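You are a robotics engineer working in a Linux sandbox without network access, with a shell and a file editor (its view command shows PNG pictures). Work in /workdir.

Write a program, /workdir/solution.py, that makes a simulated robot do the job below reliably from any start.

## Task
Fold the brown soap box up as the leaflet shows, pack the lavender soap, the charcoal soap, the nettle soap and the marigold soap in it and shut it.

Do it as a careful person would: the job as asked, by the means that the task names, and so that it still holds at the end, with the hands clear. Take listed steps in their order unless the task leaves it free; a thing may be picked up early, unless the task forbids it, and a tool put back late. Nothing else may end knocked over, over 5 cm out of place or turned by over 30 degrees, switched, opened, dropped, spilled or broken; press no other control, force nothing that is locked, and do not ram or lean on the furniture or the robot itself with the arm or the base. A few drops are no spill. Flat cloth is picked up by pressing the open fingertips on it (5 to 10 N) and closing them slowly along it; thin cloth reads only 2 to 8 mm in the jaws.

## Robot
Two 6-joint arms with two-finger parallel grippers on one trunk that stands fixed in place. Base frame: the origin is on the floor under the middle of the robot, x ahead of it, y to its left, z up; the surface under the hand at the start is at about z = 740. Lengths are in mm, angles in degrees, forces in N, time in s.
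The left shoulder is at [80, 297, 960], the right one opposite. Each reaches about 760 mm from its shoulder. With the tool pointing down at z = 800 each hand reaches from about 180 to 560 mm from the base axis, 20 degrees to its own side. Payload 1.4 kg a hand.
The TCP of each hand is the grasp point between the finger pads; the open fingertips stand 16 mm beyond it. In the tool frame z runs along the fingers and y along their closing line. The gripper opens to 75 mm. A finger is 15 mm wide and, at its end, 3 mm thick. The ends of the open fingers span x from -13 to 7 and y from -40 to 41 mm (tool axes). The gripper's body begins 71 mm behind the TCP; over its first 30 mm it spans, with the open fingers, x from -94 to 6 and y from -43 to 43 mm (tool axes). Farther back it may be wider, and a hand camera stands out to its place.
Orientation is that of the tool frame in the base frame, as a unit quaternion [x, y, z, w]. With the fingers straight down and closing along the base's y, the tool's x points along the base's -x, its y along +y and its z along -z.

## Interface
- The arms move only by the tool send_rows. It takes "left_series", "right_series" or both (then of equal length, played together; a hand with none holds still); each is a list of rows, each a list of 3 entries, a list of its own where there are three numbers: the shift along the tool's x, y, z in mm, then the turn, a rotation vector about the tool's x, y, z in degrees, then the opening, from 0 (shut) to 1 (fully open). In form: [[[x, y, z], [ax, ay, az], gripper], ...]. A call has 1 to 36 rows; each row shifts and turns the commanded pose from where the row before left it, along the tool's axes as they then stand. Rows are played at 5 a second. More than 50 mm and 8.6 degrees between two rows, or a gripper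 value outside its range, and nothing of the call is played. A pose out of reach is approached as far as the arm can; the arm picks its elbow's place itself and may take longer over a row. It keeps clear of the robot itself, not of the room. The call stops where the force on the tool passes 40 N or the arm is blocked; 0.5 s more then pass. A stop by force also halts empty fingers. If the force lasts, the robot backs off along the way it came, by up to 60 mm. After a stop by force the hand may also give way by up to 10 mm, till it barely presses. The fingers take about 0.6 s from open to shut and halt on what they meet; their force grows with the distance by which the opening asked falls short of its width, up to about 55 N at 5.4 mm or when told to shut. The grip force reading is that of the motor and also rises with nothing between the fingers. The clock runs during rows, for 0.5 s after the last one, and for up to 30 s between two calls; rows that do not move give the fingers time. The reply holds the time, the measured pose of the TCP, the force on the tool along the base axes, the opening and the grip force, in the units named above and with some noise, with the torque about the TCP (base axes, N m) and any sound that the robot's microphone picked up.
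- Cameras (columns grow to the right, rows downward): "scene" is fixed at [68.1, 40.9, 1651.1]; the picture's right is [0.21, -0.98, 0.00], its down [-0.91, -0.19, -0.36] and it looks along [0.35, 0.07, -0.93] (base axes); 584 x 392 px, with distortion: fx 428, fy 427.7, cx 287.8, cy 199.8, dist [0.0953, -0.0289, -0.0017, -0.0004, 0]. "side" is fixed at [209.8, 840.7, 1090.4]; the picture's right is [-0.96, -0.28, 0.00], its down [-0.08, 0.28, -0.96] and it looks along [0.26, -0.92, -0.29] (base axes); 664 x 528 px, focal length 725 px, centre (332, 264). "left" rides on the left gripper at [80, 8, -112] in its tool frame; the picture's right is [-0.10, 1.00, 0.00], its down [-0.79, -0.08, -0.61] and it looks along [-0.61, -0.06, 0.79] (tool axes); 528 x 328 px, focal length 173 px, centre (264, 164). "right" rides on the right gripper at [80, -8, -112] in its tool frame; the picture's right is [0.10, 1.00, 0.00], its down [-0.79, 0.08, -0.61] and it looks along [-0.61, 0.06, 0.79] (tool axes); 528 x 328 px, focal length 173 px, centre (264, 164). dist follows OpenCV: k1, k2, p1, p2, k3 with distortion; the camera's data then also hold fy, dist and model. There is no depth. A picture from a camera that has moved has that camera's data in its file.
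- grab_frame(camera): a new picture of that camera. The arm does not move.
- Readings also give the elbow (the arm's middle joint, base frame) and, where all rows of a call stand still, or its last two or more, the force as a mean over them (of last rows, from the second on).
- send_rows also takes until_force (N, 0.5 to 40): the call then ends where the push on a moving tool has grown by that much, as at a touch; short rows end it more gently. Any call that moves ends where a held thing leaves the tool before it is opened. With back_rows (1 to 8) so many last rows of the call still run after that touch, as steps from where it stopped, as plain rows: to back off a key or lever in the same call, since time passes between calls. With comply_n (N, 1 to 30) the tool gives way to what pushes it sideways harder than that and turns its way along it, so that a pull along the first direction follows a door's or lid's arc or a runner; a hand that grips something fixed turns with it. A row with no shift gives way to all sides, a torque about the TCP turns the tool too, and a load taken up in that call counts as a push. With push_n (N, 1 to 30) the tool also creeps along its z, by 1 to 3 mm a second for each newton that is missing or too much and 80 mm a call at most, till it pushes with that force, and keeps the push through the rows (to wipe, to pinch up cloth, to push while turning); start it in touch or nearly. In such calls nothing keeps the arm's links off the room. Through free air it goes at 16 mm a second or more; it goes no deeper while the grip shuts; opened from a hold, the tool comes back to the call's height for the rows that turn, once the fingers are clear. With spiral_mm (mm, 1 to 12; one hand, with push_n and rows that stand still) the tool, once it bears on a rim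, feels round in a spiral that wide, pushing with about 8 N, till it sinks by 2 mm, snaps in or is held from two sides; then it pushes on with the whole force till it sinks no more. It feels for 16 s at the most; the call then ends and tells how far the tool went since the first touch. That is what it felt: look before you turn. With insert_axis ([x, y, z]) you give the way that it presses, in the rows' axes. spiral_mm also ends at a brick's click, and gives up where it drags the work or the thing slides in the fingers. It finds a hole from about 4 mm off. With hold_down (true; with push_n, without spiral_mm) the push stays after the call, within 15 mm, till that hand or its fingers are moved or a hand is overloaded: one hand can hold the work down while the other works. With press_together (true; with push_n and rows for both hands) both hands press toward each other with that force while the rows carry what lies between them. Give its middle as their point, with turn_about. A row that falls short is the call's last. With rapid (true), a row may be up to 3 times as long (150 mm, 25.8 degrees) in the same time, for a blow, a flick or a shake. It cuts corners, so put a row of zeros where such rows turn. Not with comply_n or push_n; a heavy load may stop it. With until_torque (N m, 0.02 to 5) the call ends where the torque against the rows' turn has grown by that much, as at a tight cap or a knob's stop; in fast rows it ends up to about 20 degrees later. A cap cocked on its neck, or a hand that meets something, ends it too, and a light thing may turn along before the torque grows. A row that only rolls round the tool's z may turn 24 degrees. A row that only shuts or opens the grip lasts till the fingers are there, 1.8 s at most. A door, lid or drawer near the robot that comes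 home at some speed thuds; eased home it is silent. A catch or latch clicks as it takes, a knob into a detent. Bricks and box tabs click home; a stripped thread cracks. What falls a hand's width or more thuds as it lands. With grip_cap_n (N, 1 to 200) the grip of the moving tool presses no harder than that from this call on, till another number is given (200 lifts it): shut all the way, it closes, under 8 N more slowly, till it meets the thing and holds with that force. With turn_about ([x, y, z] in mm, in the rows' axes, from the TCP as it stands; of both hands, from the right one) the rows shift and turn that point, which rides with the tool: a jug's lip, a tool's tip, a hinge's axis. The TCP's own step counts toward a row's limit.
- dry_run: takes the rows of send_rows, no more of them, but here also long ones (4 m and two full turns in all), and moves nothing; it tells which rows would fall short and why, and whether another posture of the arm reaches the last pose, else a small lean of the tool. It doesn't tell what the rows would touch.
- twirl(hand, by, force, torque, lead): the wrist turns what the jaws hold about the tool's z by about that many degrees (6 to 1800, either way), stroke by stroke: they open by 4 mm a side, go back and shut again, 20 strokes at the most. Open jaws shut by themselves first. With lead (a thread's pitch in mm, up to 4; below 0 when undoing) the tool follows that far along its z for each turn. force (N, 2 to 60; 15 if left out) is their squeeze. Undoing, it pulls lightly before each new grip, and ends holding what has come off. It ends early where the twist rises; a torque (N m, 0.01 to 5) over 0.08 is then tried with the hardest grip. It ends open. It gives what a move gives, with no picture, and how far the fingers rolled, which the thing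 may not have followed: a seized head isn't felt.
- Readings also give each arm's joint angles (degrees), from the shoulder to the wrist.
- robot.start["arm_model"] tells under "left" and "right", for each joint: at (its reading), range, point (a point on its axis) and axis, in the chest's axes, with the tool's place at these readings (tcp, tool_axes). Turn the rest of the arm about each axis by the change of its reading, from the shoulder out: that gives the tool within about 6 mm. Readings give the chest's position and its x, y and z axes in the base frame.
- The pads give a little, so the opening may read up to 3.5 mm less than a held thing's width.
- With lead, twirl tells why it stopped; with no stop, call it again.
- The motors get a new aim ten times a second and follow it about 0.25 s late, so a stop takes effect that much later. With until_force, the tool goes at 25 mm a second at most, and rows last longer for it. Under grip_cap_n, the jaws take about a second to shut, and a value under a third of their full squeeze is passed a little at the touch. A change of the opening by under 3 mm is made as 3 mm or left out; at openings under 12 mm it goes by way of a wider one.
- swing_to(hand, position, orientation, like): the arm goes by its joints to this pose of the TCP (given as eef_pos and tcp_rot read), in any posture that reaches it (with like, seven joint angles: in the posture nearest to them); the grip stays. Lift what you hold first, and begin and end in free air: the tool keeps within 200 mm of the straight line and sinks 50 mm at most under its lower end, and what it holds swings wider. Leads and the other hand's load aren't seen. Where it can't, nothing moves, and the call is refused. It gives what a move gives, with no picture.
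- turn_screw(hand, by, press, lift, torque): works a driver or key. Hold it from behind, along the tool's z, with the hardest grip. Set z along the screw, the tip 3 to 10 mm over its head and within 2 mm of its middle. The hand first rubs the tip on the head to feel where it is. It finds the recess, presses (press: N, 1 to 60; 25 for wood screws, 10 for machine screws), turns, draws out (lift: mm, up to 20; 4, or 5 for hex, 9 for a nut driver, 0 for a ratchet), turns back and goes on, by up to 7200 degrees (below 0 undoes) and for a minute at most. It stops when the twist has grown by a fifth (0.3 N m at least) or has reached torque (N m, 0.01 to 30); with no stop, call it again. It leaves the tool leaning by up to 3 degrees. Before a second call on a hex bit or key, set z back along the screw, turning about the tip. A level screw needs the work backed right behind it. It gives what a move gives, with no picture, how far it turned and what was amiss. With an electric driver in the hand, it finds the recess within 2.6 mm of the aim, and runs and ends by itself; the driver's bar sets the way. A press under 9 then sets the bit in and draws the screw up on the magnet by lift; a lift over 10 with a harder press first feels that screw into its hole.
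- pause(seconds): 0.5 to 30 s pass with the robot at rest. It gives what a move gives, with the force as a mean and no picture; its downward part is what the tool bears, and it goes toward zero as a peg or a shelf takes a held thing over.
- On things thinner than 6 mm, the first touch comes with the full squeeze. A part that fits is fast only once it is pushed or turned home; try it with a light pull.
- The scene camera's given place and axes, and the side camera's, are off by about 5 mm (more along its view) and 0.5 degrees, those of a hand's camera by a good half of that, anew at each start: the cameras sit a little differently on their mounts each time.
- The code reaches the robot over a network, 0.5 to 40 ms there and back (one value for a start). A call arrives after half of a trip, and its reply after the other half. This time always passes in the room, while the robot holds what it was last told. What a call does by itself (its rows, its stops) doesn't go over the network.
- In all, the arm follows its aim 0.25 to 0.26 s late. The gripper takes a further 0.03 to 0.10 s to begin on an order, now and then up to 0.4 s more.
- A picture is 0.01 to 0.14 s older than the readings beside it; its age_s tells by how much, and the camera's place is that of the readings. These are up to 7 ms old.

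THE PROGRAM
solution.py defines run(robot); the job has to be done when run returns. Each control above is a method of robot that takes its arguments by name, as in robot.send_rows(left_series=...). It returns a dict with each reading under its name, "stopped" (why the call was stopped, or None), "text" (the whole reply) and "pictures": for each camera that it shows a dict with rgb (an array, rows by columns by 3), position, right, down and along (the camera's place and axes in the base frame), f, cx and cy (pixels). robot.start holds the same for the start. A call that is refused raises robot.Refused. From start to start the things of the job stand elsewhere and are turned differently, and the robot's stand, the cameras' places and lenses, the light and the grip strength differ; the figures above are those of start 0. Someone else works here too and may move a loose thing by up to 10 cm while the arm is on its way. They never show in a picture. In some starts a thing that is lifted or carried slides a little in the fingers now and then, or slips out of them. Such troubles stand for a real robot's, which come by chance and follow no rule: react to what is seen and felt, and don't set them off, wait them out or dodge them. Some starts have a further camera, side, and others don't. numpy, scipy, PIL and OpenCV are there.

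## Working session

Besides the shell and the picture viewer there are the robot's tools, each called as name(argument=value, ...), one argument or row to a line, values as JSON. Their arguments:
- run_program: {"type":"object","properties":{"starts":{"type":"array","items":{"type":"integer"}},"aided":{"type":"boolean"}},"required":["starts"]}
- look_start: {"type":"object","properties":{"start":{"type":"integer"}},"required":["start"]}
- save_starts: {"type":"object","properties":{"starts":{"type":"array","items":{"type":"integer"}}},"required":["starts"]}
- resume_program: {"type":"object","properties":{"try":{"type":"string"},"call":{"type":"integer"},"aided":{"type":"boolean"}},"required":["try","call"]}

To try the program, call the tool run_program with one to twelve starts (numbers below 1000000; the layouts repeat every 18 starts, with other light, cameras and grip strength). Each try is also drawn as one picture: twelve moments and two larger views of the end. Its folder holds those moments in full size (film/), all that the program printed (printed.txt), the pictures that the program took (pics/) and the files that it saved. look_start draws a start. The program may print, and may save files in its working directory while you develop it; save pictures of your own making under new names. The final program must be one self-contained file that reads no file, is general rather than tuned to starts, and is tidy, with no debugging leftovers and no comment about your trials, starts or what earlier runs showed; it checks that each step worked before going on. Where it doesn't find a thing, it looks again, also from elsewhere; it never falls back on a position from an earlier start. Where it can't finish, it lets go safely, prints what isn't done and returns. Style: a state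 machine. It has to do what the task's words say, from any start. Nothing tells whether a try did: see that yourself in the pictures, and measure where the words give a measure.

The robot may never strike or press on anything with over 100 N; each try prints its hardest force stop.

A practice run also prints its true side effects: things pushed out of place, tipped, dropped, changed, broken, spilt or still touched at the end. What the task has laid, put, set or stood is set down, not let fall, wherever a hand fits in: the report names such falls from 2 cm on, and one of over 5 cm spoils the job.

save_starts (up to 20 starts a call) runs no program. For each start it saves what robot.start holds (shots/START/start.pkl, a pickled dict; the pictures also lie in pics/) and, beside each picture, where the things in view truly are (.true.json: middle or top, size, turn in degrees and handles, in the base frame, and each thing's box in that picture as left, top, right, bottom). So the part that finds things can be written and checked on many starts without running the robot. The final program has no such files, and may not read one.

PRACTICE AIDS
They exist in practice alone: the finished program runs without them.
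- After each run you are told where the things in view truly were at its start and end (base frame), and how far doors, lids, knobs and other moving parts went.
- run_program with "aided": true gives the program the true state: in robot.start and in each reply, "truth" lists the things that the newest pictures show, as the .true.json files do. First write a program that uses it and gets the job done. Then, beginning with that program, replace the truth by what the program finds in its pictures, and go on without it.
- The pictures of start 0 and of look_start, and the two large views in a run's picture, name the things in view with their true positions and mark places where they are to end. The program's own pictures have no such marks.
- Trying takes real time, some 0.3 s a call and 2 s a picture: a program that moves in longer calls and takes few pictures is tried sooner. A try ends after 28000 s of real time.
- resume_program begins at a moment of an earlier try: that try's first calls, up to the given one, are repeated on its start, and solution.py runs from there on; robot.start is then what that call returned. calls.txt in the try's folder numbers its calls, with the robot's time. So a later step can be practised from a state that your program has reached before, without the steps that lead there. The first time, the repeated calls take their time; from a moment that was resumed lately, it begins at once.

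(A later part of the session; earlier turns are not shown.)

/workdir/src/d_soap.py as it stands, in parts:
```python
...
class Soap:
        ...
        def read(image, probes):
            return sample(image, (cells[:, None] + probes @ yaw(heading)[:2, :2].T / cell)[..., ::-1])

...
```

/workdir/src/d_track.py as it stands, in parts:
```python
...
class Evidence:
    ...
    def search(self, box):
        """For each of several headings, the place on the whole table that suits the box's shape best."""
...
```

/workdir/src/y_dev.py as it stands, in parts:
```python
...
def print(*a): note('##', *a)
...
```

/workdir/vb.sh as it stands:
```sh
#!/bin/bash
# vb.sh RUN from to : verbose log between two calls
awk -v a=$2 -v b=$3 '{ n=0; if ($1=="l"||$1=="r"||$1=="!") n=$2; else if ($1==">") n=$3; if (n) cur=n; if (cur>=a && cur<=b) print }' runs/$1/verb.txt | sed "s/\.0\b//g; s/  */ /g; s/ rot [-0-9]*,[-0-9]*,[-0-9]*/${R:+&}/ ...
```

View /workdir/v/a.png

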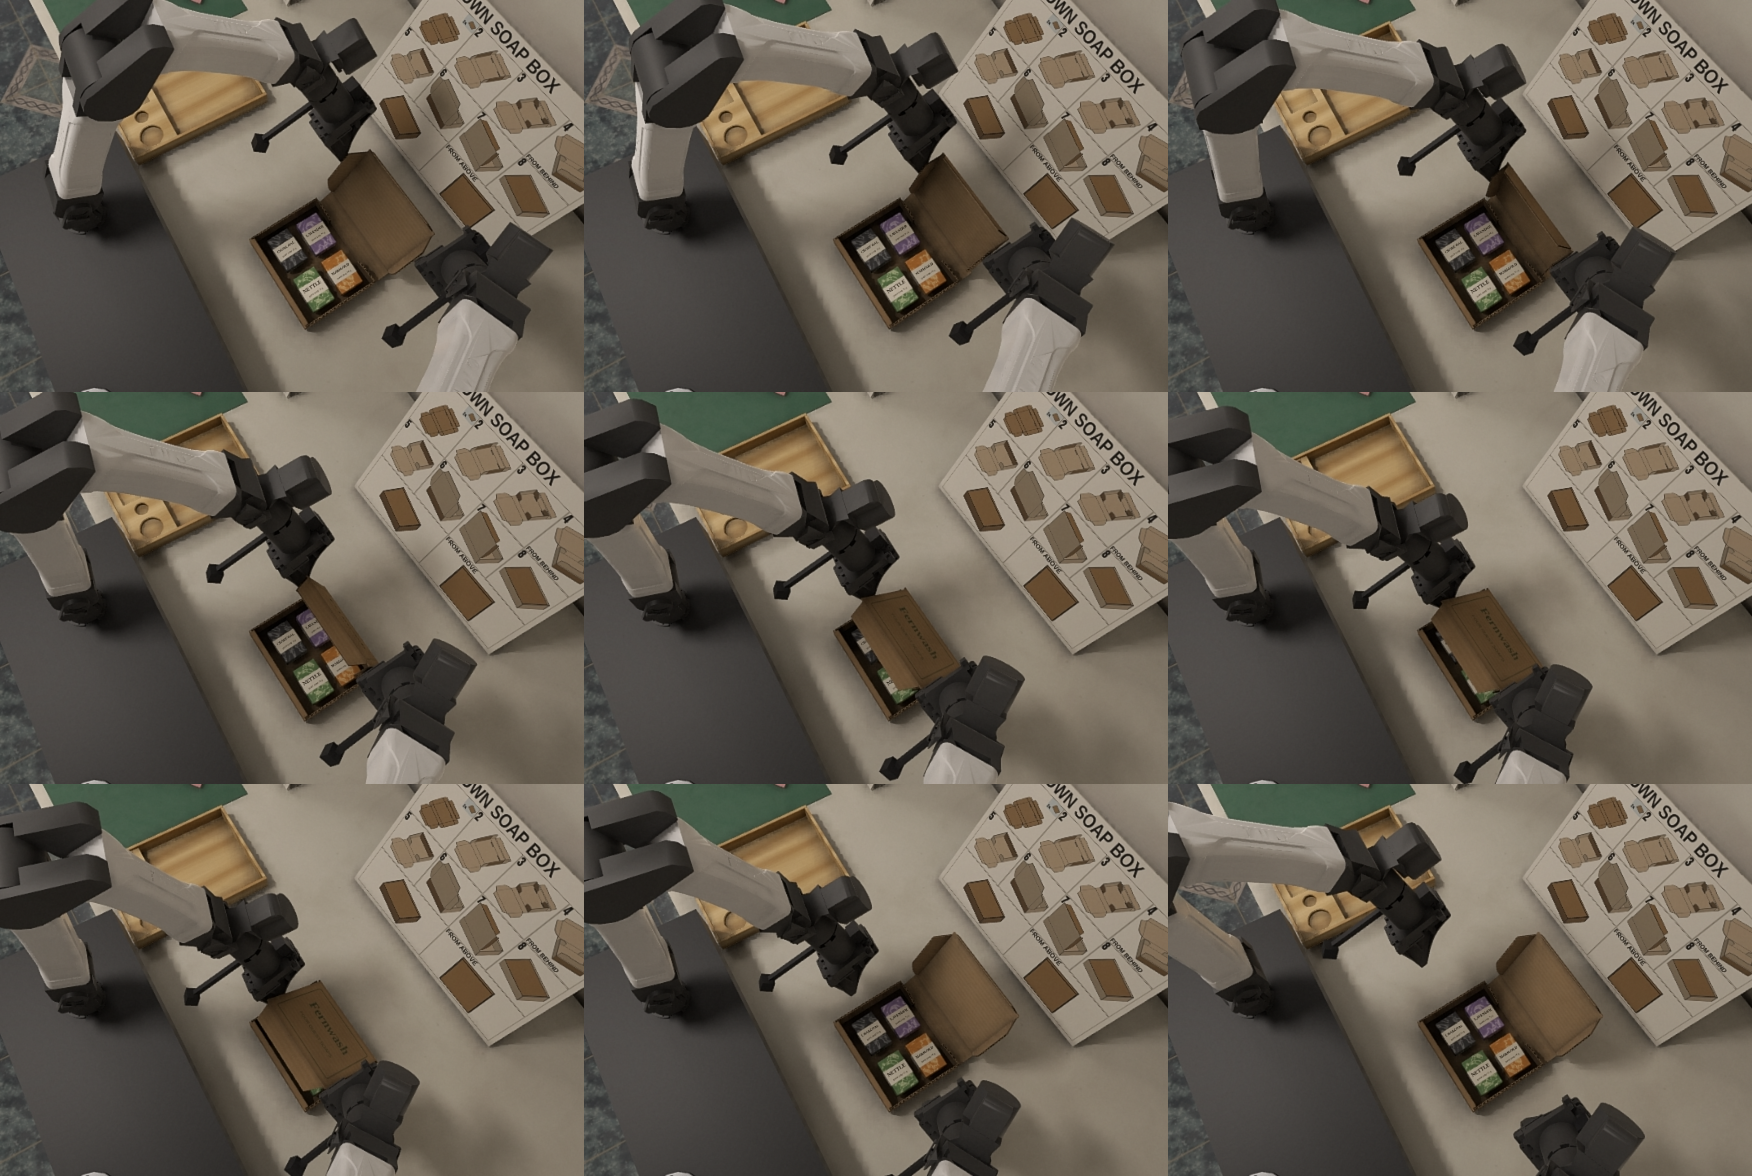

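```bash
cd /workdir; cat sub.py; cat src/f_setup.py | sed -n 60,174p; cat runs/092_start56/out.txt | cut -c1-200
```

```text
def sub(f,a,b,c=1):
    f=f if '/' in f else [__import__('glob').glob('/workdir/src/%s*.py'%f)][0][0]
    s=open(f).read(); assert a in s,(f,a); open(f,'w').write(s.replace(a,b,c))
def subdef(f,name,new,until=None):
    f=__import__('glob').glob('/workdir/src/%s*.py'%f)[0]
    s=open(f).read(); i=s.index('def %s('%name); ind=s[s.rfind('\n',0,i)+1:i]; i-=len(ind)
    import re
    m=re.search(r'\n\n+(?=%s\S)'%(' {0,%d}'%len(ind)),s[i:]); j=i+m.start() if m else len(s)-1
    open(f,'w').write(s[:i]+new.strip('\n')+s[j:])


def bare_table(view):
    bare = (abs(view.warm) < 0.14) & (abs(view.green) < 0.07) & (view.grey > 0.5)
    return view.plan(bare, XS, YS, TABLE) > 0.5


def stations(rig):
    """x of the box for its back ears, for its front, and for packing and shutting."""
    return min(360, rig.room[1] - BLANK[:, 0].max()), max(395, rig.edge + 178), max(362, rig.edge + 85)


def turning_route(rig, lane):
    """Poses that turn the flat blank lengthwise within the room that there is."""
    box, x, route = rig.box, rig.box.x, []
    for t in np.linspace(0, 1, int(abs(box.heading) / 5) + 2)[1:]:
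        ahead = Box(0, 0, box.heading * (1 - t)).outline()[:, 0]
        x = max(min(x, rig.room[1] - ahead.max()), rig.room[0] - ahead.min())
        route.append(Box(x, box.y + (lane - box.y) * t, box.heading * (1 - t)))
    return route


def raster(polygons):
    image = np.zeros((len(XS), len(YS)), np.uint8)
    for polygon in polygons:
        cells = (polygon[:, 1::-1] - [YS[0], XS[0]]) / CELL
        cv2.fillPoly(image, [np.int32(cells * 16)], 1, shift=4)
    return image > 0


def needed_table(rig, lane):
    """The part of the table that the box and the hands will sweep."""
    flat = [rig.box] + (turning_route(rig, lane) if abs(rig.box.heading) > SKEW else [])
    start, places = flat[-1], [Box(x, lane, 0) for x in stations(rig)]
    way = [Box(*(start.pose + (places[0].pose - start.pose) * t)) for t in np.linspace(0, 1, 6)]
    return raster([box.patch(-168, 290, 138) for box in flat[1:]] + [start.patch(-55, 65, 172)]
                  + [box.patch(-168, 290, 128) for box in way + places]
                  + [box.patch(-130, 125, 145) for box in places] + [places[2].patch(130, 280, 175)])


def in_the_way(rig, lane):
    needed = needed_table(rig, lane)
    return [soap for soap in rig.soaps.values() if (needed & raster([soap.outline()])).any()]


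def vacant(rig, soap):
    """The part of the table that is clear, but for this soap."""
    taken = [other.outline() for other in rig.soaps.values() if other.name != soap.name]
    return rig.table & ~raster(taken + [rig.box.patch(-END_U, END_U, SIDE_V)])


def free_spots(rig, soap, lane, across=False):
    """Places on the soap's side of the lane, or across it, to set the soap down lengthwise; the handiest first."""
    def roomy(taken, length, width):
        return cv2.dilate(np.uint8(taken), np.ones((int(length / CELL) | 1, int(width / CELL) | 1), np.uint8)) == 0

    free = roomy(~vacant(rig, soap), 100, 100) & roomy(needed_table(rig, lane), 86, 64)
    spots = [(x, y) for x, y in np.argwhere(free) * CELL + (XS[0], YS[0])
             if 270 < x < min(580, rig.room[1] - 30) and abs(y) < 350 and ((y > lane) != (soap.y > lane)) == across]
    return sorted(spots, key=lambda p: np.hypot(p[0] - soap.x, p[1] - soap.y) + max(0, abs(p[0] - 400) - 50) * 1.5)


def choose_lane(rig):
    """A lane near the robot's middle, for which few soaps must be moved and those have room to go."""
    def cost(lane):
        moves = sum(1 + 2 * np.exp(-len(free_spots(rig, soap, lane)) / 30) for soap in in_the_way(rig, lane))
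        return moves + abs(lane) / 45 + abs(lane - rig.box.y) / 300

    return min(np.arange(-70, 71, 10.0), key=cost)


def turn_blank(rig):
    """Drags the flat blank round by up to 30 degrees under a fingertip of each hand."""
    box, route = rig.box, turning_route(rig, rig.lane)[:6]
    spots = np.array([(u, v * side, CARD) for u, v in ((-139, 65), (-92, 110), (92, 110), (190, 101), (266, 55))
                      for side in (1, -1)])
    places = route[len(route) // 2].at(spots)
    spots = {arm: spots[np.argmax(np.minimum(arm.side * places[:, 1], 200) - 0.7 * abs(places[:, 0] - 400))]
             for arm in rig.arms}

    def aim(arm, pose, height=0, force=(0, 0, 0)):
        return Aim(pose.at(spots[arm]) + height * UP, orient(-45 * arm.side, 12), 0, force=force)

    def dragging(arm, start, end):
        way = end.at(spots[arm]) - start.at(spots[arm])
        return aim(arm, end, 0, 4 * way / max(np.linalg.norm(way), 5) - 7 * UP)

    rig.swing({arm: [aim(arm, box, 60)] for arm in rig.arms})
    rig.together(lambda arm: [aim(arm, box, 12)])
    rig.settle(*rig.arms)
    rig.together(lambda arm: [aim(arm, box, 0, -7 * UP)], 8)
    rig.trace({arm: [dragging(arm, *step) for step in zip([box] + route, route)] for arm in rig.arms}, 4)
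    rig.together(lambda arm: [aim(arm, route[-1], 0, -7 * UP)])
    box.x, box.y, box.heading = route[-1].pose
    rig.lift(*rig.arms)


def shift_box(rig, x):
    """Takes the box by a side wall and slides it to its lane, square to the robot."""
    box = rig.box
    arm = rig.nearer(box.y + rig.lane)
    height, pitch = (30, 15) if "front" in box.fixed else (16, 0)

    def aim(gap, rise=0):
        return rig.on_box((0, arm.side * SIDE_V, height + rise), 0, pitch, gap=gap)

    rig.swing({arm: [aim(40, 55)]})
    rig.move(arm, aim(40))
    rig.settle(arm)
    rig.pinch(arm)
    box.x, box.y, box.heading = x, rig.lane, 0.0
    rig.move(arm, aim(0), step=15, turn=4)
    rig.settle(arm, within=1.5)
    rig.grip(26, arm)
    rig.lift(arm)
survey 315,-105,18  edge 160.0 room [148. 603.] stations [320. 395. 362.]
off [-3.2  4.2 -0.5]
 > carry_soap 45 lavender 
      left (286,78,-10) ->(565,315) (0, 0, 12)
   ! 54 ['stopped in row 3 (left hand): the held thing left the tool; ']
  l 54 32,181,65  tip 31,183,62 rot 0,0,0 F 2,-2,1 w25.3 
  r 54 -95,-206,175  tip -98,-201,174 rot 1,3,-1 F 0,1,0 w75.0 
## TROUBLE 57 clearing stopped in row 3 (left hand): the held thing left the tool; 
   T 315,-105,18   
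 > carry_soap 70 lavender 
      left (286,78,-10) ->(565,315) (0, 0, 12)
 > carry_soap 76 lavender 
      left (282,83,14) ->(560,260) (0, 0, 12)
 > carry_soap 95 charcoal 
      left (509,102,-36) ->(560,340) (0, 0, 12)
   T 315,-105,18   
 > turn_blank 127
   T 322,-20,2   
 > raise_side 143 left
   T 321,-20,2 LS=86 LFE=-36 LBE=-36  
 > raise_side 183 right
   T 321,-20,2 RS=83 RFE=-20 RBE=-20  
 > fold_ear 223 left 1
   T 321,-20,2 LBE=93  
 > fold_ear 246 right 1
   T 321,-20,2 RBE=93  
 > tip_tray 268
   T 322,-20,2 B=10  
 > raise_back 290
   T 320,-21,2 B=35 RW=7  
 > shift_box 303 395
   T 395,1,-1   
 > fold_ear 317 left -1
   T 393,4,-1 LS=86 LFE=82  
 > fold_ear 333 right -1
   T 392,-1,1 RFE=84  
 > pry_front 349
   T 397,-2,3   
 > pry_front 366
   T 403,-2,6   
 > shift_box 383 395
   T 396,-2,-1   
 > pry_front 397
   T 401,-3,1   
 > pry_front 414
   T 405,-3,3   ERR T+14
 > pry_front 431
   T 410,-3,5   ERR T+14
 > shift_box 448 395
   T 395,-1,-1   ERR T+16
GAVE UP raising_front
```

```bash
cd /workdir; cat src/g_fold.py
```

```text
# ---------------------------------------------------------------- folding the tray

def hold(rig, arm, u, v, force, lean=33.0, sideways=(0, 0)):
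    """Holds the base down under shut fingers, the hand leaning out of the other one's way."""
    def aim(z, push=(0, 0, 0)):
        return rig.on_box((u, v, z), 0, 3, -arm.side * lean, 0, force=push)

    while u < 45 and not arm.clear(arm.command(aim(3, (*sideways, -force)))):
        u += 5
    if rig.fingertip(arm)[2] < 20:
        rig.move(arm, arm.aim.shifted(0 * UP), arm.aim.shifted(12 * UP), aim(15))
    else:
        rig.swing({arm: [aim(75)]})
    rig.move(arm, aim(3), aim(3, (*sideways, -force)), step=15)


def side_u(rig, arm):
    """Where a side wall is worked on: by its middle, unless that is too near the robot."""
    return np.clip(308 - rig.box.at((0, 110 * arm.side, 0))[0], -8, 50)


def at_side(rig, arm, angle, radius, roll, gap=30, force=0, push=0, z=0):
    """The outer fingertip under a side wall that is folded so far, bearing across it and pushing toward its crease."""
    s = arm.side
    along, across = vec(0, s * cos(angle), sin(angle)), vec(0, -s * sin(angle), cos(angle))
    return rig.on_box(vec(side_u(rig, arm), s * SIDE_V, z) + radius * along, 0, 0, -roll * s, gap,
                      (0, s * gap / 2, TIP), force * across - push * along)


def side_polar(rig, arm):
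    """The angle and the distance at which the outer fingertip stands from the side's crease."""
    _, v, z = rig.box.local(arm.point(arm.aim.point))
    return bearing(arm.side * v - SIDE_V, z), np.hypot(arm.side * v - SIDE_V, z)


def pry_side(rig, arm):
    """Presses a pad on the flat side's cut edge and takes it up; the crease keeps a little of that."""
    def aim(angle, off=0, force=0, push=0, z=0):
        return at_side(rig, arm, angle, WALL + off, 8, 46, force, push, z)

    rig.swing({arm: [aim(0, 10, z=70)]})
    rig.move(arm, aim(0, 10, z=13))
    rig.move(arm, aim(0, 8, -3), step=5)
    rig.move(arm, aim(0, 0, -3, 15), step=14)
    rig.move(arm, aim(2, 0, 2, 16), aim(18, 0, 8, 15), aim(32, 0, 9, 12), aim(34, 0, 9, 12, 6), step=10)
    if side_polar(rig, arm)[0] < 36:
        rig.move(arm, aim(36, 0, 9, 11, 15), step=10)
    rig.move(arm, aim(44, 4), aim(32, 17), step=15)


def break_side(rig, arm):
    """Gets a fingertip under the raised edge and lifts, ever harder, until the crease gives."""
    rig.move(arm, at_side(rig, arm, 20, 56, 40), at_side(rig, arm, 0, 50, 40, force=-2, z=1),
             at_side(rig, arm, 0, 31, 40, force=-1, push=3, z=1), step=12)
    force, (angle, radius) = 7, side_polar(rig, arm)
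    for _ in range(10):
        rig.move(arm, at_side(rig, arm, angle + 8, min(radius, 38) - 2, 40, 30, force, 0.3 * force), step=14)
        before, (angle, radius) = angle, side_polar(rig, arm)
        if angle > 50 or radius > 44:
            break
        force = min(force + 1.5 * (angle - before < 6), 14)
    rig.move(arm, at_side(rig, arm, angle - 6, 39, 40), at_side(rig, arm, 16, 44, 40), step=15)


def raise_side(rig, arm):
    """Folds a side wall up and presses it well over, so that it springs back to upright."""
    s, name, holder = arm.side, arm.name + " side", rig.other(arm)
    rig.unsure = {name: (-5, 125), arm.name + " front ear": (-70, 20), arm.name + " back ear": (-70, 20)}

    def aim(angle, force=0, radius=29):
        return at_side(rig, arm, angle, radius, np.interp(angle, (20, 60, 100), (40, 25, 10)), 30, force,
                       0.2 * force * (angle < 130), 3)

    if rig.box.folds[name] < 18:
        hold(rig, holder, side_u(rig, arm), -10 * s, 25, 35, (0, 6 * s))
        pry_side(rig, arm)
        rig.move(holder, holder.aim.shifted(0 * UP, force=-25 * UP))
        break_side(rig, arm)
    else:
        rig.swing({arm: [aim(0, 0, 54).shifted(70 * UP, 30)]})
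    hold(rig, holder, side_u(rig, arm), -30 * s, 20, 35)
    rig.move(arm, aim(6, 0, 48), aim(0, 0, 25), aim(30, 4, 24), step=10)
    force, (angle, radius) = 4, side_polar(rig, arm)
    for _ in range(14):
        rig.move(arm, aim(angle + 17, force, 24), step=14)
        before, (angle, radius) = angle, side_polar(rig, arm)
        if angle > 122 or radius > 42:
            break
        force = min(force + 1.5 * (angle - before < 8), 12)
    if angle > 122 and radius < 38:
        rig.trace({arm: [aim(135, 7), aim(145, 12), aim(155, 18), aim(165, 24), aim(170, 27)]}, 4)
        rig.move(arm, aim(150, 3), aim(125, 0, 32), aim(100, 0, 33), aim(62, 0, 38), step=15)
    rig.box.folds.update({name: 88, arm.name + " front ear": -35, arm.name + " back ear": -35})
    rig.lift(arm, holder)


def twist_ear(rig, arm, end, fold, least, most):
    """Pinches an ear (end is 1 at the back and -1 at the front) and turns it in about its crease."""
    s = arm.side

    def aim(angle, gap, z=16):
        heading = max(angle, least) if end > 0 else 180 - max(angle, least)
        return rig.on_box((end * (EAR_U + 35 * cos(angle)), s * (SIDE_V - 35 * sin(angle)), z), -s * heading, gap=gap)

    start, first = max(fold, fold / 2), max(fold, least)
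    rig.swing({arm: [aim(start, 60 if fold < 30 else 36, 75)]})
    rig.move(arm, aim(start, None))
    rig.settle(arm)
    rig.move(arm, aim(max(start, 0), 30), aim(first, 0))
    rig.pinch(arm)
    rig.move(arm, *[aim(angle, 0) for angle in np.linspace(first, most, 9)[1:]], step=40)
    rest = 0.535 * most
    rig.move(arm, *[aim(angle, 0) for angle in np.linspace(most, rest, 4)[1:]],
             aim(rest, 18), aim(rest, 18), aim(rest, 18, 70))


def squeeze_ear(rig, arm):
    """Runs the open fingers along the side wall, which lays the back ear against it, and squeezes both."""
    def aim(u, inner, outer, z=18):
        return rig.on_box((EAR_U + u, arm.side * (SIDE_V - (inner + outer) / 2), z), gap=inner - outer)

    rig.swing({arm: [aim(42, 22, -22, 70)]})
    rig.move(arm, aim(42, 22, -22))
    rig.move(arm, aim(10, 24, -20), aim(-6, 24, -16), aim(-18, 20, -8), aim(-26, 14, -3), step=8)
    rig.move(arm, aim(-26, 1.5, 1.5))
    rig.pinch(arm)
    rig.move(arm, aim(-26, 14, -2), aim(-18, 22, -4), aim(-6, 24, -10), aim(10, 24, -18), aim(16, 24, -20),
             aim(16, 24, -20, 70), step=12)


def fold_ear(rig, arm, end):
    name, holder = arm.name + (" back ear" if end > 0 else " front ear"), rig.other(arm)
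    fold = rig.box.folds[name]
    rig.unsure = {name: (-60, 130), arm.name + " side": (60, 110)}
    hold(rig, holder, 0, 38 * holder.side, 15)
    if end < 0:
        twist_ear(rig, arm, end, fold, 25, 162)
    else:
        if fold < 50:
            twist_ear(rig, arm, end, fold, 0, 120)
        squeeze_ear(rig, arm)
    rig.box.folds[name] = 88
    rig.lift(arm, holder)


def tip_tray(rig):
    """Holds the back wall down and tips the tray up by a side wall; after that the lid stands off the table."""
    arm = rig.nearer(rig.box.y)
    s, holder = arm.side, rig.other(arm)
    rig.unsure = {"back": (0, 45), "lid": (-10, 30), arm.name + " side": (60, 110)}

    def aim(tilt, gap=None, z=18, pull=0):
        place = vec(END_U, 0, 0) + rot([0, tilt, 0]) @ vec(-68, s * SIDE_V, z)
        return rig.on_box(place, 0, 23 - tilt, 0, gap, force=pull * vec(sin(tilt), 0, cos(tilt)))

    def on_back(z, force=0):
        return rig.on_box((104, -8 * s, z), 85 * s, 32, 0, 0, force=(0, 0, -force))

    rig.swing({holder: [on_back(75)], arm: [aim(0, 40, 75)]})
    rig.play({holder: holder.rows([on_back(12)]), arm: arm.rows([aim(0)])})
    rig.settle(*rig.arms)
    rig.move(holder, on_back(3), on_back(3, 27), step=15)
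    rig.pinch(arm)
    rig.trace({arm: [aim(tilt, pull=4) for tilt in (12, 24, 33, 39)]}, 4)
    rig.move(arm, aim(28), aim(14))
    rig.move(holder, on_back(3), on_back(16))
    rig.move(arm, aim(0))
    rig.grip(26, arm)
    rig.box.folds["back"] = 12
    rig.lift(arm, holder)


def raise_back(rig):
    """Gets a fingertip under a wing and stands the lid up; it springs about half way back."""
    arm = rig.nearer(rig.box.y)
    s, holder = arm.side, rig.other(arm)
    rig.unsure = {"back": (5, 70), "lid": (-10, 40), arm.name + " wing": (-10, 30)}

    def aim(angle, v, force=0):
        along, across = vec(cos(angle), 0, sin(angle)), vec(-sin(angle), 0, cos(angle))
        return rig.on_box(vec(END_U, s * v, 0) + 112 * along - 6 * across, 0, 5, -42 * s, 0, force=force * across)

    def on_base(z, force=0):
        return rig.on_box((10, 0, z), 85 * s, 28, 0, 0, force=(0, 0, -force))

    def on_table(v, z=0, force=0, inward=0):
        return rig.on_box((END_U + 112, s * v, z), 0, 5, -42 * s, 0, force=(0, -s * inward, -force))

    rig.swing({holder: [on_base(75)], arm: [on_table(146, 65)]})
    rig.play({holder: holder.rows([on_base(3), on_base(3, 22)], 15), arm: arm.rows([on_table(146, 2, 2)], 15)})
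    rig.move(arm, on_table(127, 0, 2, 2), step=8)
    rig.move(arm, on_table(102, 0, 2, 2), step=3.5)
    rig.move(arm, aim(25, 92, 1), *[aim(angle, 92, 2.5) for angle in (45, 60, 75, 90, 102)], step=15)
    rig.move(arm, aim(75, 92), aim(50, 92), aim(35, 95), aim(35, 150))
    rig.box.folds["back"] = 39
    rig.lift(arm, holder)


def front_hands(rig, force, u=15, v=37, lean=32):
    """Has the farther hand hold the base down, and gives the nearer one for the work on the front."""
    arm = rig.nearer(rig.box.y)
    rig.unsure = {"front": (-5, 100), "top": (-10, 110), "inner": (-10, 130)}
    hold(rig, rig.other(arm), u, -v * arm.side, force, lean, (-force / 5, 0))
    return arm


def front_folds(box):
    """The front wall's angle, and how far the inner wall is bent against it."""
    return box.folds["front"], box.folds["top"] + box.folds["inner"]


def front_is_locked(box):
    front, bend = front_folds(box)
    return front > 80 and bend > 135


def pry_front(rig):
    """Takes the three front panels up by their cut edge, in two goes; the weakest of their creases gives."""
    arm = front_hands(rig, 26)
    s = arm.side

    def aim(angle, off=0, push=0, rise=0, z=0):
        along, across = vec(-cos(angle), 0, sin(angle)), vec(sin(angle), 0, cos(angle))
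        return rig.on_box(vec(-END_U, 20 * s, z) + (83.4 + off) * along, -90 * s, 3, 5 * s * max(0, 1 - angle / 45),
                          OPENING, (0, -s * OPENING / 2, TIP), rise * across - push * along)

    rig.swing({arm: [aim(0, 8, z=90)]})
    rig.move(arm, aim(0, 8, z=13))
    rig.move(arm, aim(0, 5, rise=-3), step=5)
    rig.move(arm, aim(0, 0, 11, -4), step=12)
    rig.move(arm, aim(2, 0, 11, 1), aim(12, 0, 11, 2), aim(24, -1, 11, 2), aim(34, -3, 11, 2), aim(46, -7, 11, 2),
             step=12)
    rig.move(arm, aim(32, -2, 6), aim(20, 0, 2), aim(12, 12), aim(0, 10, z=4), step=15)
    rig.move(arm, aim(0, 0, 2, 0, 2), aim(12, 0, 4, 0, -12), aim(30, 0, 5, 2, -15), aim(55, 0, 4, 3, -20),
             aim(70, 0, 2, 3, -22), aim(80, 0, 0, 3, -22), step=12)
    rig.move(arm, aim(55, 0, z=-16), aim(40, 14, z=-12))
    rig.box.folds.update({"front": 22, "top": 35})
    rig.lift(arm, rig.other(arm))


def knead_front(rig):
    """Stands the inner wall up, pinches it down to the strip, and works both creases of the front wall by it."""
    arm = front_hands(rig, 26, 3, 33, 35)
    s, (front, bend) = arm.side, front_folds(rig.box)
    upright = np.clip(front + (1 if bend < 25 else 0.3) * (86 - front - bend), 8, 82)

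    def at_edge(share, off=0, force=0):
        """The near pad on the cut edge, so far on the way to upright."""
        wall, inner = front + share * (upright - front), min(86, front + bend + share * (86 - front - bend))
        place = (-END_U - WALL * cos(wall) - 46 * cos(inner) - off, 28 * s,
                 max(5, WALL * sin(wall) + 44 * sin(inner) - 17))
        return rig.on_box(place, -90 * s, 8, 0, OPENING, (0, -s * OPENING / 2, TIP),
                          (force * sin(inner), 0, force * cos(inner)))

    def aim(angle, gap=0, lean=0, lift=0, up=4, off=0):
        place = -END_U - WALL * cos(angle) - up * sin(lean) - off, 28 * s, CARD / 2 + WALL * sin(angle) + up
        slant = angle + 15 if lift > 0 else angle / 2
        return rig.on_box(place, -90 * s, 8, -lean * s, gap, force=lift * vec(sin(slant), 0, cos(slant)))

    def angle_now():
        u, _, z = rig.fingertip(arm)
        return bearing(-END_U - u, z - 5)

    rig.swing({arm: [at_edge(0, 12).shifted(60 * UP, OPENING)]})
    rig.move(arm, at_edge(0, 12), step=15)
    rig.settle(arm)
    rig.move(arm, at_edge(0, 0, 1), *[at_edge(share, 0, 3) for share in (0.3, 0.6, 1)], aim(upright, 14), step=12)
    rig.pinch(arm)
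    if bend < 42:
        rig.move(arm, aim(min(upright, 45), 0, 8, -4), aim(min(upright, 25), 0, 13, -7), aim(8, 0, 18, -8), step=12)
    force, angle = 6, max(angle_now(), 20)
    for _ in range(9):
        rig.move(arm, aim(min(angle + 18, 88), 0, np.interp(angle, (40, 70), (17, 8)), force), step=12)
        before, angle = angle, angle_now()
        if angle > 78:
            break
        force = min(force + 1.5 * (angle - before < 9), 12)
    rig.move(arm, aim(88, 0, 8, 3), aim(65, 0, 8), aim(48, 0, 4), step=15)
    rig.move(arm, aim(48, 40, off=4), aim(48, 40, off=4), aim(48, 40, up=60, off=4), step=15)
    rig.box.folds.update({"front": 42, "top": 42, "inner": 2})
    rig.lift(arm, rig.other(arm))


def roll_front(rig):
    """Stands the front wall on the ears, rolls the inner wall over them and squeezes the three together."""
    arm = front_hands(rig, 16)
    s, (front, bend) = arm.side, front_folds(rig.box)
    rolled = bend > 85

    def along(angle):
        return vec(-cos(angle), 0, sin(angle))

    def far_tip(place, gap, lean, ahead, down):
        return rig.on_box(place, -90 * s, 8, -lean * s, gap, (0, s * (gap / 2 + 1), TIP), (ahead, 0, -down))

    def pushing(wall, top, ahead=0, down=0, off=0, radius=np.interp(bend, (55, 75), (35, 25))):
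        """The far fingertip on the inner wall, so far from the front wall's crest."""
        angle = wall + max(top, bend)
        place = WALL * along(wall) + radius * along(angle) + (CARD / 2 + off) * along(angle - 90)
        return far_tip(place + (-END_U, 42 * s, CARD / 2), 44, -14, ahead, down)

    def plunging(z, force):
        """The far fingertip presses the inner wall down, the near one stands just outside the front wall."""
        u = -47 if rolled else np.interp(z, (20, 29, 38), (-47, -42, -38))
        return far_tip((u, 42 * s, z), u + 81, np.interp(z, (26, 38), (-3, -13)), 1, force)

    def astride(u, z, gap, down=0, lean=0, ahead=0, pitch=18):
        """The near pad at u outside the wall."""
        return rig.on_box((u, 42 * s, z), -90 * s, pitch, -lean * s, gap, (0, -s * gap / 2, TIP), (ahead, 0, -down))

    def at_crest(wall, ahead=0, off=0, gap=OPENING):
        return astride(-END_U - WALL * cos(wall) - 1 - off, WALL * sin(wall) - 7, gap, 0, -14, ahead, 8)

    def tip_now():
        return rig.box.local(arm.point(arm.aim.point))

    start = at_crest(front, off=13) if rolled else pushing(front, bend, off=11 + 22 * max(0, cos(front + bend)))
    rig.swing({arm: [start.shifted(55 * UP, start.gap)]})
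    rig.move(arm, start, step=15)
    rig.settle(arm)
    if rolled:
        rig.trace({arm: [at_crest(front + 8, 2), at_crest(78, 3), at_crest(89, 3), at_crest(89, 3, gap=32)]}, 5)
    else:
        rig.trace({arm: [pushing(front + 7, bend + 4, 1.5), pushing(max(64, front + 12), 54, 2.5),
                         pushing(78, 62, 2.5, 1.5), pushing(87, 73, 2.5, 3), pushing(89, 86, 2, 5)]}, 5)
        for _ in range(3):
            if tip_now()[0] < -48 and tip_now()[2] > 36:
                rig.trace({arm: [pushing(89, 86, 2.5, 3, radius=33)]}, 7)
    force, z = (5, 40) if rolled else (9, tip_now()[2])
    for _ in range(9):
        rig.move(arm, plunging(min(z, 43) - 4, force), step=40)
        before, z = z, tip_now()[2]
        if z < 21:
            break
        force = min(force + 3 * (before - z < 3), 27)
    else:
        raise Trouble("the inner wall does not go down")
    rig.move(arm, *[astride(-79, 14, 24, 3, 2, pitch=8)] * 2, astride(-81, 26, 22, 5, 18), step=40)
    rig.move(arm, astride(-76, 24, 0, 2, 18), astride(-74, 24, 0, 2, 18), step=40)
    rig.move(arm, astride(-71, 23, 0, 2, 4))
    rig.pinch(arm, grip_cap_n=14)
    rig.move(arm, astride(-71, 20, 0, 12, 4, 2), astride(-71, 20, 0, 21, 4, 3), step=15)
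    press_tabs(rig, rig.other(arm))
    rig.move(arm, astride(-71, 18, 0), astride(-84, 18, 30), astride(-84, 18, 30), astride(-84, 80, 30), step=15,
             grip_cap_n=200)
    rig.box.folds.update({"front": 89, "top": 85, "inner": 95})
    rig.lift(arm, rig.other(arm))


def press_tabs(rig, arm):
    """Presses on top of the front wall, which the other hand keeps squeezed, until the tabs click home."""
    def aim(z, force=0):
        return rig.on_box((4 - END_U, 64 * arm.side, z), 0, 0, -37 * arm.side, 0, force=(force / 12, 0, -force))

    clicks = rig.clicks
    rig.move(arm, arm.aim.shifted(0 * UP), arm.aim.shifted(55 * UP), aim(58))
    rig.settle(arm, within=1.5)
    rig.move(arm, aim(44, 4), step=6)
    for force in (12, 17, 22, 26):
        rig.move(arm, aim(42, force))
        if rig.clicks > clicks:
            break
    rig.move(arm, aim(42, 18))


def seat_front(rig):
    """Presses the top of the front wall down over each tab."""
    arm = rig.nearer(rig.box.y)

    def aim(v, z, force=0):
        return rig.on_box((3.4 - END_U, v * arm.side, z), gap=0, force=(0, 0, -force))

    rig.swing({arm: [aim(45, 80)]})
    for v in (45, -45):
        rig.move(arm, aim(v, 54))
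        rig.settle(arm, within=1.5)
        rig.move(arm, aim(v, 42, 4), aim(v, 41, 20), aim(v, 41, 20), aim(v, 42), aim(v, 54), step=10)
    rig.lift(arm)
```

```bash
cd /workdir; ./vb.sh 092_start56 349 383; echo; grep -n "pry_front" runs/092_start57/out.txt runs/092_start55/out.txt runs/092_start54/out.txt; a=$(grep -m1 "> pry_front" runs/092_start57/out.txt | awk '{print $3}'); ./vb.sh 092_start57 $a $((a+16)); sed -n 1,60p src/f_setup.py
```

```text
 > pry_front 349
 l 350 15,37,75 tip 13,41,76 F -4,2,0 w0 
 l 351 15,37,3 -5,0,-26 tip 8,43,-1 F 3,0,15 w0 
 r 352 -165,-20,90 tip -167,-20,92 F 2,4,0 w74.6 
 r 353 -165,-20,13 tip -167,-18,17 F 0,0,2 w74.6 
 r 354 -162,-20,0 0,0,-3 tip -166,-22,2 F -3,-4,2 w74.6 
 r 355 -158,-20,0 11,0,-4 tip -149,-27,2 F -13,-7,5 w75 
 r 356 -127,-20,55 9,0,-7 tip -81,-15,53 F -1,-1,-2 w74.6 
 r 357 -168,-20,4 tip -165,-18,9 F -1,-3,3 w74.6 
 r 358 -89,-20,60 3,0,1 tip -69,-15,65 F -2,-2,0 w74.6 
 r 359 -149,-20,51 tip -149,-21,51 F 4,4,-2 w74.6 
 r 360 -150,-55,130 tip -149,-54,131 F 1,2,0 w74.6 
 l 360 16,72,130 tip 14,75,127 F 1,-1,-1 w0 
 T 397,-2,3 
 > pry_front 366
 l 367 15,37,75 tip 12,40,78 F -2,2,2 w0 
 l 368 15,37,3 -5,0,-26 tip 7,43,-1 F 3,-1,15 w0 
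 r 369 -166,-20,90 tip -166,-22,93 F 1,1,0 w74.6 
 r 370 -166,-20,13 tip -165,-20,18 F 0,0,2 w74.6 
 r 371 -162,-20,0 0,0,-3 tip -164,-21,2 F 1,4,1 w74.6 
 r 372 -158,-20,0 11,0,-4 tip -152,-24,3 F -12,-5,1 w75 
 r 373 -127,-20,55 9,0,-7 tip -79,-12,55 F -1,-1,2 w74.6 
 r 374 -167,-20,4 tip -165,-18,10 F 0,-2,2 w74.6 
 r 375 -89,-20,60 3,0,1 tip -68,-16,66 F -9,-6,0 w74.6 
 r 376 -149,-20,51 tip -149,-22,53 F 3,3,-1 w74.6 
 r 377 -151,-55,130 tip -149,-53,130 F 0,0,0 w74.6 
 l 377 17,72,130 tip 16,76,127 F -2,0,-3 w0 
 T 403,-2,6 
 > shift_box 383 395

runs/092_start57/out.txt:32: > pry_front 363
runs/092_start55/out.txt:30: > pry_front 333
runs/092_start55/out.txt:32: > pry_front 350
runs/092_start54/out.txt:26: > pry_front 302
runs/092_start54/out.txt:28: > pry_front 319
 > pry_front 363
 r 364 15,-37,75 tip 14,-38,76 F -6,-2,1 w0 
 r 365 15,-37,3 -5,0,-26 tip 11,-39,1 F 3,0,16 w0 
 l 366 -166,20,90 tip -168,22,92 F -1,1,0 w75.1 
 l 367 -166,20,13 tip -167,20,16 F 0,-1,2 w75.1 
 l 368 -163,20,0 0,0,-3 tip -165,19,3 F -3,2,4 w75.1 
 l 369 -158,20,0 11,0,-4 tip -154,21,3 F -10,2,4 w75.1 
 l 370 -127,20,55 9,0,-7 tip -130,28,49 F -10,3,4 w75.1 
 l 371 -168,20,4 tip -166,19,8 F 1,0,1 w75.1 
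 l 372 -89,20,60 3,0,1 tip -100,17,72 F 0,-6,2 w75.1 
 l 373 -149,20,51 tip -149,22,50 F 5,-6,-1 w75.1 
 l 374 -148,55,130 tip -150,54,128 F 1,-1,0 w75.1 
 r 374 14,-72,130 tip 12,-72,127 F 1,1,-2 w0 
 T 395,2,-2 F=22 T=7 


# ---------------------------------------------------------------- making ready

CELL = 5.0
XS, YS = np.arange(100, 800, CELL), np.arange(-520, 521, CELL)
SKEW = 11.5  # a blank that lies more askew is turned before it is folded


def survey(rig):
    """Finds the blank, and looks at it from several sides to learn the arms' errors."""
    rig.park()
    rig.scene = None
    scene = rig.overview()
    score, box = find_blank([scene])
    if score < 0.5:
        score, box = find_blank([scene] + [rig.look(arm) for arm in rig.arms])
    if score < 0.4:
        raise Trouble("the blank is not to be seen")
    rig.box = box
    middle = box.at([20, 0, 0])
    sightings, scenes = [], []
    for arm in rig.arms:
        aims = [Aim((np.clip(middle[0] + x, 340, 430), middle[1] * 0.7 + y * arm.side, TABLE + z),
                    orient(-heading * arm.side, pitch, -roll * arm.side), OPENING, (0, 0, 0))
                for x, y, z, heading, pitch, roll in ((0, 90, 170, 0, 15, 10), (30, 70, 110, 0, 20, 28),
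                                                      (0, 20, 110, 35, 5, -15), (-30, 110, 130, 50, 0, 0),
                                                      (-20, 60, 120, 90, 12, 0))]
        pictures = []
        for aim in aims + [rig.lookout(arm)]:
            rig.swing({arm: [aim]})
            rig.rest()
            pictures.append(rig.picture(arm.name))
        scenes.append(rig.picture("scene"))
        rig.park(arm)
        arm.eye_shift = find_eye_shift(arm, pictures)
        for picture in pictures:
            view = View(picture, arm.camera(picture))
            if place_camera(view, box, rough=True):
                sightings.append((arm, picture, (box.local(view.position), yaw(-box.heading) @ view.axes)))
    if min(sum(seer is arm for seer, _, _ in sightings) for arm in rig.arms) < 3:
        raise Trouble("the hand cameras did not make out the blank")
    if calibrate(rig.arms, box, sightings) > 2.5:
        raise Trouble("the pictures of the blank do not agree")
    scene = rig.overview()
    if place_camera(scene, box, rough=False):
        rig.scene = scene.position, scene.axes
    map_table(rig, scene, [View(picture, rig.scene) for picture in scenes])


def map_table(rig, scene, others):
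    """Notes the table's near edge, where it is free of fixtures, and how far the flat blank may be slid."""
    box = rig.box
    covered = bare_table(scene) | (scene.plan(scene.cardness(), XS, YS, TABLE) > 0.5)
    rig.edge = XS[np.flatnonzero((covered[:, abs(YS) < 280].mean(1) < 0.4) & (XS < box.x)).max(initial=0)]
    bare = np.any([bare_table(view) for view in [scene] + others], 0)
    rig.table = (cv2.medianBlur(np.uint8(bare), 3) > 0) | raster([box.patch(-172, 295, 142)])
    near = max(SHELF, rig.edge - 40)
    rig.room = near, max(box.outline()[BLANK[:, 0] > FLAP_U, 0].max() - 3, near + 455)
```

```bash
cd /workdir; python3 - <<'EOF'
import glob,re
for d in sorted(glob.glob('runs/087_start*')+glob.glob('runs/092_start*')):
    L=open(d+'/verb.txt').read().split('\n')
    for i,l in enumerate(L):
        if '> pry_front' in l:
            blk=[]
            for m in L[i+1:i+18]:
                blk.append(m)
                if m.strip().startswith('T '): break
            w=[m for m in blk if 'w7' in m]
            def g(m): 
                r=re.search(r'tip (\S+) rot (\S+) F (\S+)',m); return '%-12s %-8s %-10s'%r.groups()
            print(d[5:],w[0].split()[0],'|',re.search(r'tip (\S+)',w[2])[1],'|',g(w[3]),'|',re.search(r'tip (\S+)',w[4])[1],re.search(r'F (\S+)',w[4])[1],'|',re.search(r'tip (\S+)',w[6])[1],'|',blk[-1].strip()[:34])
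EOF
```

```text
087_start22 l | -156,23,3 | -80,11,50    -3,-8,1  -1,1,0     | -167,20,6 -2,4,1 | -147,23,50 | T 401,3,-3   ERR T+14
087_start22 l | -156,21,3 | -129,29,49   1,1,0    -11,4,3    | -166,20,6 0,0,3 | -149,21,48 | T 408,3,-7 F=27 T=8
087_start28 l | -156,21,3 | -79,13,50    -3,-9,1  -4,4,2     | -165,20,6 1,0,2 | -147,20,48 | T 401,3,-3 RBE=87  ERR RBE+15
087_start28 l | -152,24,3 | -75,10,54    -3,-10,1 -2,2,1     | -166,18,6 -1,3,2 | -150,22,48 | T 408,4,-6
087_start28 l | -152,23,3 | -75,9,56     -3,-11,0 -3,2,2     | -166,19,7 1,-1,2 | -147,21,50 | T 415,5,-9   ERR T+14
087_start28 l | -156,20,3 | -127,27,50   1,0,0    -11,7,3    | -167,19,6 -2,4,3 | -149,22,49 | T 399,1,-4 F=26 T=9
087_start30 l | -156,19,3 | -76,8,54     -3,-9,1  -3,3,0     | -165,18,5 0,0,2 | -147,21,48 | T 395,22,-7   ERR FL-14
087_start30 l | -154,21,3 | -128,27,49   2,1,0    -12,4,5    | -167,17,6 0,-1,1 | -149,20,48 | T 399,21,-3 F=27 T=10  ERR FL-14
087_start38 l | -156,22,3 | -81,11,50    -2,-9,1  0,1,0      | -167,18,7 -1,0,1 | -149,23,49 | T 397,3,-4
087_start38 l | -154,22,3 | -78,8,53     -3,-9,1  -3,3,1     | -168,19,5 4,-3,-2 | -149,21,49 | T 402,3,-7
087_start38 l | -157,21,3 | -79,13,49    -2,-9,1  -1,1,0     | -166,19,6 0,1,1 | -149,22,48 | T 401,1,-2
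087_start38 l | -153,23,3 | -128,29,49   1,0,0    -15,5,5    | -167,18,7 1,1,3 | -149,20,49 | T 408,1,-5 F=27 T=10
087_start41 r | -153,-19,2 | -116,-25,51  -1,-2,0  -9,-7,0    | -164,-17,8 0,0,2 | -149,-19,48 | T 447,-11,4 F=21 T=12 FL=0  ERR LW
087_start44 r | -155,-21,5 | -130,-29,50  -2,0,0   -9,-3,1    | -166,-19,5 -3,-4,3 | -150,-20,49 | T 398,-19,4 F=25 T=6Traceback (most recent call last):
  File "<stdin>", line 13, in <module>
IndexError: list index out of range
```

```bash
cd /workdir; python3 - <<'EOF'
import glob,re
for d in sorted(glob.glob('runs/087_start*')+glob.glob('runs/092_start*')):
    L=open(d+'/verb.txt').read().split('\n')
    for i,l in enumerate(L):
        if '> pry_front' in l:
            blk=[]
            for m in L[i+1:i+18]:
                blk.append(m)
                if m.strip().startswith('T '): break
            w=[m for m in blk if 'w7' in m]
            if len(w)<7: continue
            def g(m): 
                r=re.search(r'tip (\S+) rot (\S+) F (\S+)',m); return '%-11s %-8s %-9s'%r.groups()
            t=blk[-1].strip().split()
            print(d[5:8],d[-2:],w[0].split()[0],'|',g(w[1]),'|',g(w[2]),'|',re.search(r'tip (\S+)',w[3])[1],'|',t[1],*[x for x in t if x[:2] in('F=','T=')])
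EOF
sed -n '/pry_front 349/,+12p' runs/092_start56/verb.txt
```

```text
087 22 l | -164,20,3   0,1,0    3,-4,3    | -156,23,3   0,0,0    -13,3,4   | -80,11,50 | 401,3,-3
087 22 l | -165,20,3   0,0,0    -3,2,7    | -156,21,3   0,0,0    -13,3,4   | -129,29,49 | 408,3,-7 F=27 T=8
087 28 l | -167,22,3   0,0,0    -2,2,5    | -156,21,3   0,-1,0   -12,2,5   | -79,13,50 | 401,3,-3
087 28 l | -165,20,3   0,0,0    -3,0,8    | -152,24,3   0,-1,0   -15,6,5   | -75,10,54 | 408,4,-6
087 28 l | -166,20,3   0,0,0    -4,3,7    | -152,23,3   0,-1,0   -15,8,7   | -75,9,56 | 415,5,-9
087 28 l | -164,19,3   0,0,0    -2,2,7    | -156,20,3   0,-1,0   -15,5,6   | -127,27,50 | 399,1,-4 F=26 T=9
087 30 l | -163,18,3   0,0,0    1,-1,9    | -156,19,3   0,0,1    -13,1,8   | -76,8,54 | 395,22,-7
087 30 l | -164,19,3   0,0,0    -1,0,7    | -154,21,3   0,-1,0   -14,2,8   | -128,27,49 | 399,21,-3 F=27 T=10
087 38 l | -166,20,3   0,0,0    -2,1,8    | -156,22,3   0,-1,1   -11,4,5   | -81,11,50 | 397,3,-4
087 38 l | -165,19,3   0,0,0    -2,2,6    | -154,22,3   1,-1,1   -12,4,5   | -78,8,53 | 402,3,-7
087 38 l | -166,20,3   0,0,0    -2,2,7    | -157,21,3   0,-1,0   -9,-2,5   | -79,13,49 | 401,1,-2
087 38 l | -167,20,3   0,1,0    -2,1,7    | -153,23,3   1,-1,0   -14,5,7   | -128,29,49 | 408,1,-5 F=27 T=10
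087 41 r | -163,-17,2  0,0,0    0,0,8     | -153,-19,2  0,-1,0   -12,-2,4  | -116,-25,51 | 447,-11,4 F=21 T=12
087 44 r | -165,-19,3  0,0,0    -1,0,9    | -155,-21,5  0,-1,0   -7,4,5    | -130,-29,50 | 398,-19,4 F=25 T=6
087 47 l | -165,20,5   0,0,0    -3,4,9    | -155,24,5   1,-1,0   -14,4,5   | -130,33,49 | 398,2,-4 F=21
087 49 l | -165,18,3   0,0,0    -3,1,6    | -152,23,3   0,-1,0   -13,4,6   | -76,9,51 | 446,24,-3
087 49 l | -164,18,2   0,0,0    -3,2,6    | -148,26,3   1,-2,0   -12,5,6   | -129,28,47 | 455,25,-6 F=28
087 52 r | -166,-21,4  0,0,0    -2,-2,7   | -158,-24,4  -1,0,0   -12,-4,6  | -131,-32,48 | 399,-0,3 F=18 T=10
092 54 l | -169,16,15  0,0,0    -2,1,2    | -168,17,3   0,0,0    -1,0,6    | -152,22,3 | 394,60,-2
092 54 l | -169,16,15  -1,0,0   -2,4,2    | -167,17,2   -1,0,0   -4,2,8    | -154,19,3 | 401,60,-5 F=26
092 55 r | -164,-18,16 0,0,0    -3,-3,2   | -162,-19,3  0,0,0    -2,-1,5   | -154,-21,3 | 398,-1,2
092 55 r | -163,-20,15 0,0,-1   0,1,4     | -164,-22,3  0,0,0    -2,-2,6   | -152,-25,3 | 404,-2,5 F=27 T=9
092 56 r | -167,-18,17 0,0,0    0,0,2     | -166,-22,2  0,1,0    -3,-4,2   | -149,-27,2 | 397,-2,3
092 56 r | -165,-20,18 0,0,0    0,0,2     | -164,-21,2  0,0,0    1,4,1     | -152,-24,3 | 403,-2,6
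092 56 r | -164,-19,19 0,0,0    0,0,2     | -164,-23,2  0,0,0    -1,-2,4   | -152,-26,3 | 401,-3,1
092 56 r | -166,-19,18 0,0,0    0,1,4     | -166,-23,2  0,0,0    -2,0,4    | -150,-26,3 | 405,-3,3
092 56 r | -164,-18,20 0,0,0    0,-2,2    | -165,-22,2  0,0,0    0,0,2     | -149,-27,3 | 410,-3,5
092 57 l | -167,20,16  0,0,0    0,-1,2    | -165,19,3   0,0,0    -3,2,4    | -154,21,3 | 395,2,-2 F=22 T=7
092 60 r | -167,-18,17 0,0,0    2,0,4     | -167,-23,4  0,1,0    -3,-1,8   | -155,-27,4 | 397,-57,6 F=26
092 61 r | -167,-17,16 0,0,0    0,3,1     | -166,-19,3  0,0,0    -4,-1,7   | -154,-19,4 | 393,-4,1
092 61 r | -167,-17,16 1,0,0    1,1,2     | -166,-19,3  0,0,0    -2,-1,7   | -153,-20,3 | 399,-6,3
092 61 r | -167,-18,17 1,0,0    0,1,1     | -165,-18,3  0,0,0    -3,-1,5   | -152,-21,4 | 404,-7,5
092 61 r | -167,-16,16 0,0,0    -1,-1,3   | -166,-18,3  0,0,0    -1,0,5    | -152,-20,4 | 409,-8,7
092 61 r | -167,-17,16 0,0,0    -1,0,3    | -166,-18,4  1,0,0    -1,1,5    | -154,-19,4 | 401,-3,2 F=28 T=6
092 62 r | -167,-17,14 0,0,0    0,0,2     | -166,-19,2  0,0,0    0,1,7     | -151,-24,3 | 398,-19,2
092 62 r | -165,-17,13 0,0,0    1,0,4     | -166,-20,2  0,1,0    -1,1,7    | -153,-22,3 | 405,-19,5 F=28
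092 63 l | -166,18,15  0,0,0    1,-1,1    | -163,18,4   0,0,0    -1,0,6    | -155,17,4 | 397,12,-5 F=18 T=9
092 65 r | -165,-17,16 0,0,0    1,0,3     | -163,-18,4  0,0,0    -1,-1,4   | -150,-23,4 | 403,-44,5 F=20 T=8
092 66 l | -165,19,14  0,0,0    0,1,1     | -165,22,3   0,0,0    -1,2,7    | -156,22,4 | 397,20,-3 F=19 T=8
092 67 l | -165,18,16  0,0,0    -1,-1,2   | -166,21,2   0,0,0    -1,-1,6   | -150,26,3 | 442,28,-3 F=27
092 70 l | -169,21,15  0,0,0    1,1,4     | -168,23,2   0,1,0    -2,0,7    | -153,26,2 | 396,5,-2 F=27 T=8
 > pry_front 349
  l 350 15,37,75  tip 13,41,76 rot 0,0,0 F -4,2,0 w0.0 
  l 351 15,37,3 -5,0,-26 tip 8,43,-1 rot 1,1,0 F 3,0,15 w0.0 
  r 352 -165,-20,90  tip -167,-20,92 rot 0,0,0 F 2,4,0 w74.6 
  r 353 -165,-20,13  tip -167,-18,17 rot 0,0,0 F 0,0,2 w74.6 
  r 354 -162,-20,0 0,0,-3 tip -166,-22,2 rot 0,1,0 F -3,-4,2 w74.6 
  r 355 -158,-20,0 11,0,-4 tip -149,-27,2 rot -1,-2,0 F -13,-7,5 w75.0 
  r 356 -127,-20,55 9,0,-7 tip -81,-15,53 rot 2,-9,-1 F -1,-1,-2 w74.6 
  r 357 -168,-20,4  tip -165,-18,9 rot 0,0,0 F -1,-3,3 w74.6 
  r 358 -89,-20,60 3,0,1 tip -69,-15,65 rot 1,-4,0 F -2,-2,0 w74.6 
  r 359 -149,-20,51  tip -149,-21,51 rot 0,1,0 F 4,4,-2 w74.6 
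  r 360 -150,-55,130  tip -149,-54,131 rot 0,0,0 F 1,2,0 w74.6 
  l 360 16,72,130  tip 14,75,127 rot 0,0,0 F 1,-1,-1 w0.0 
```

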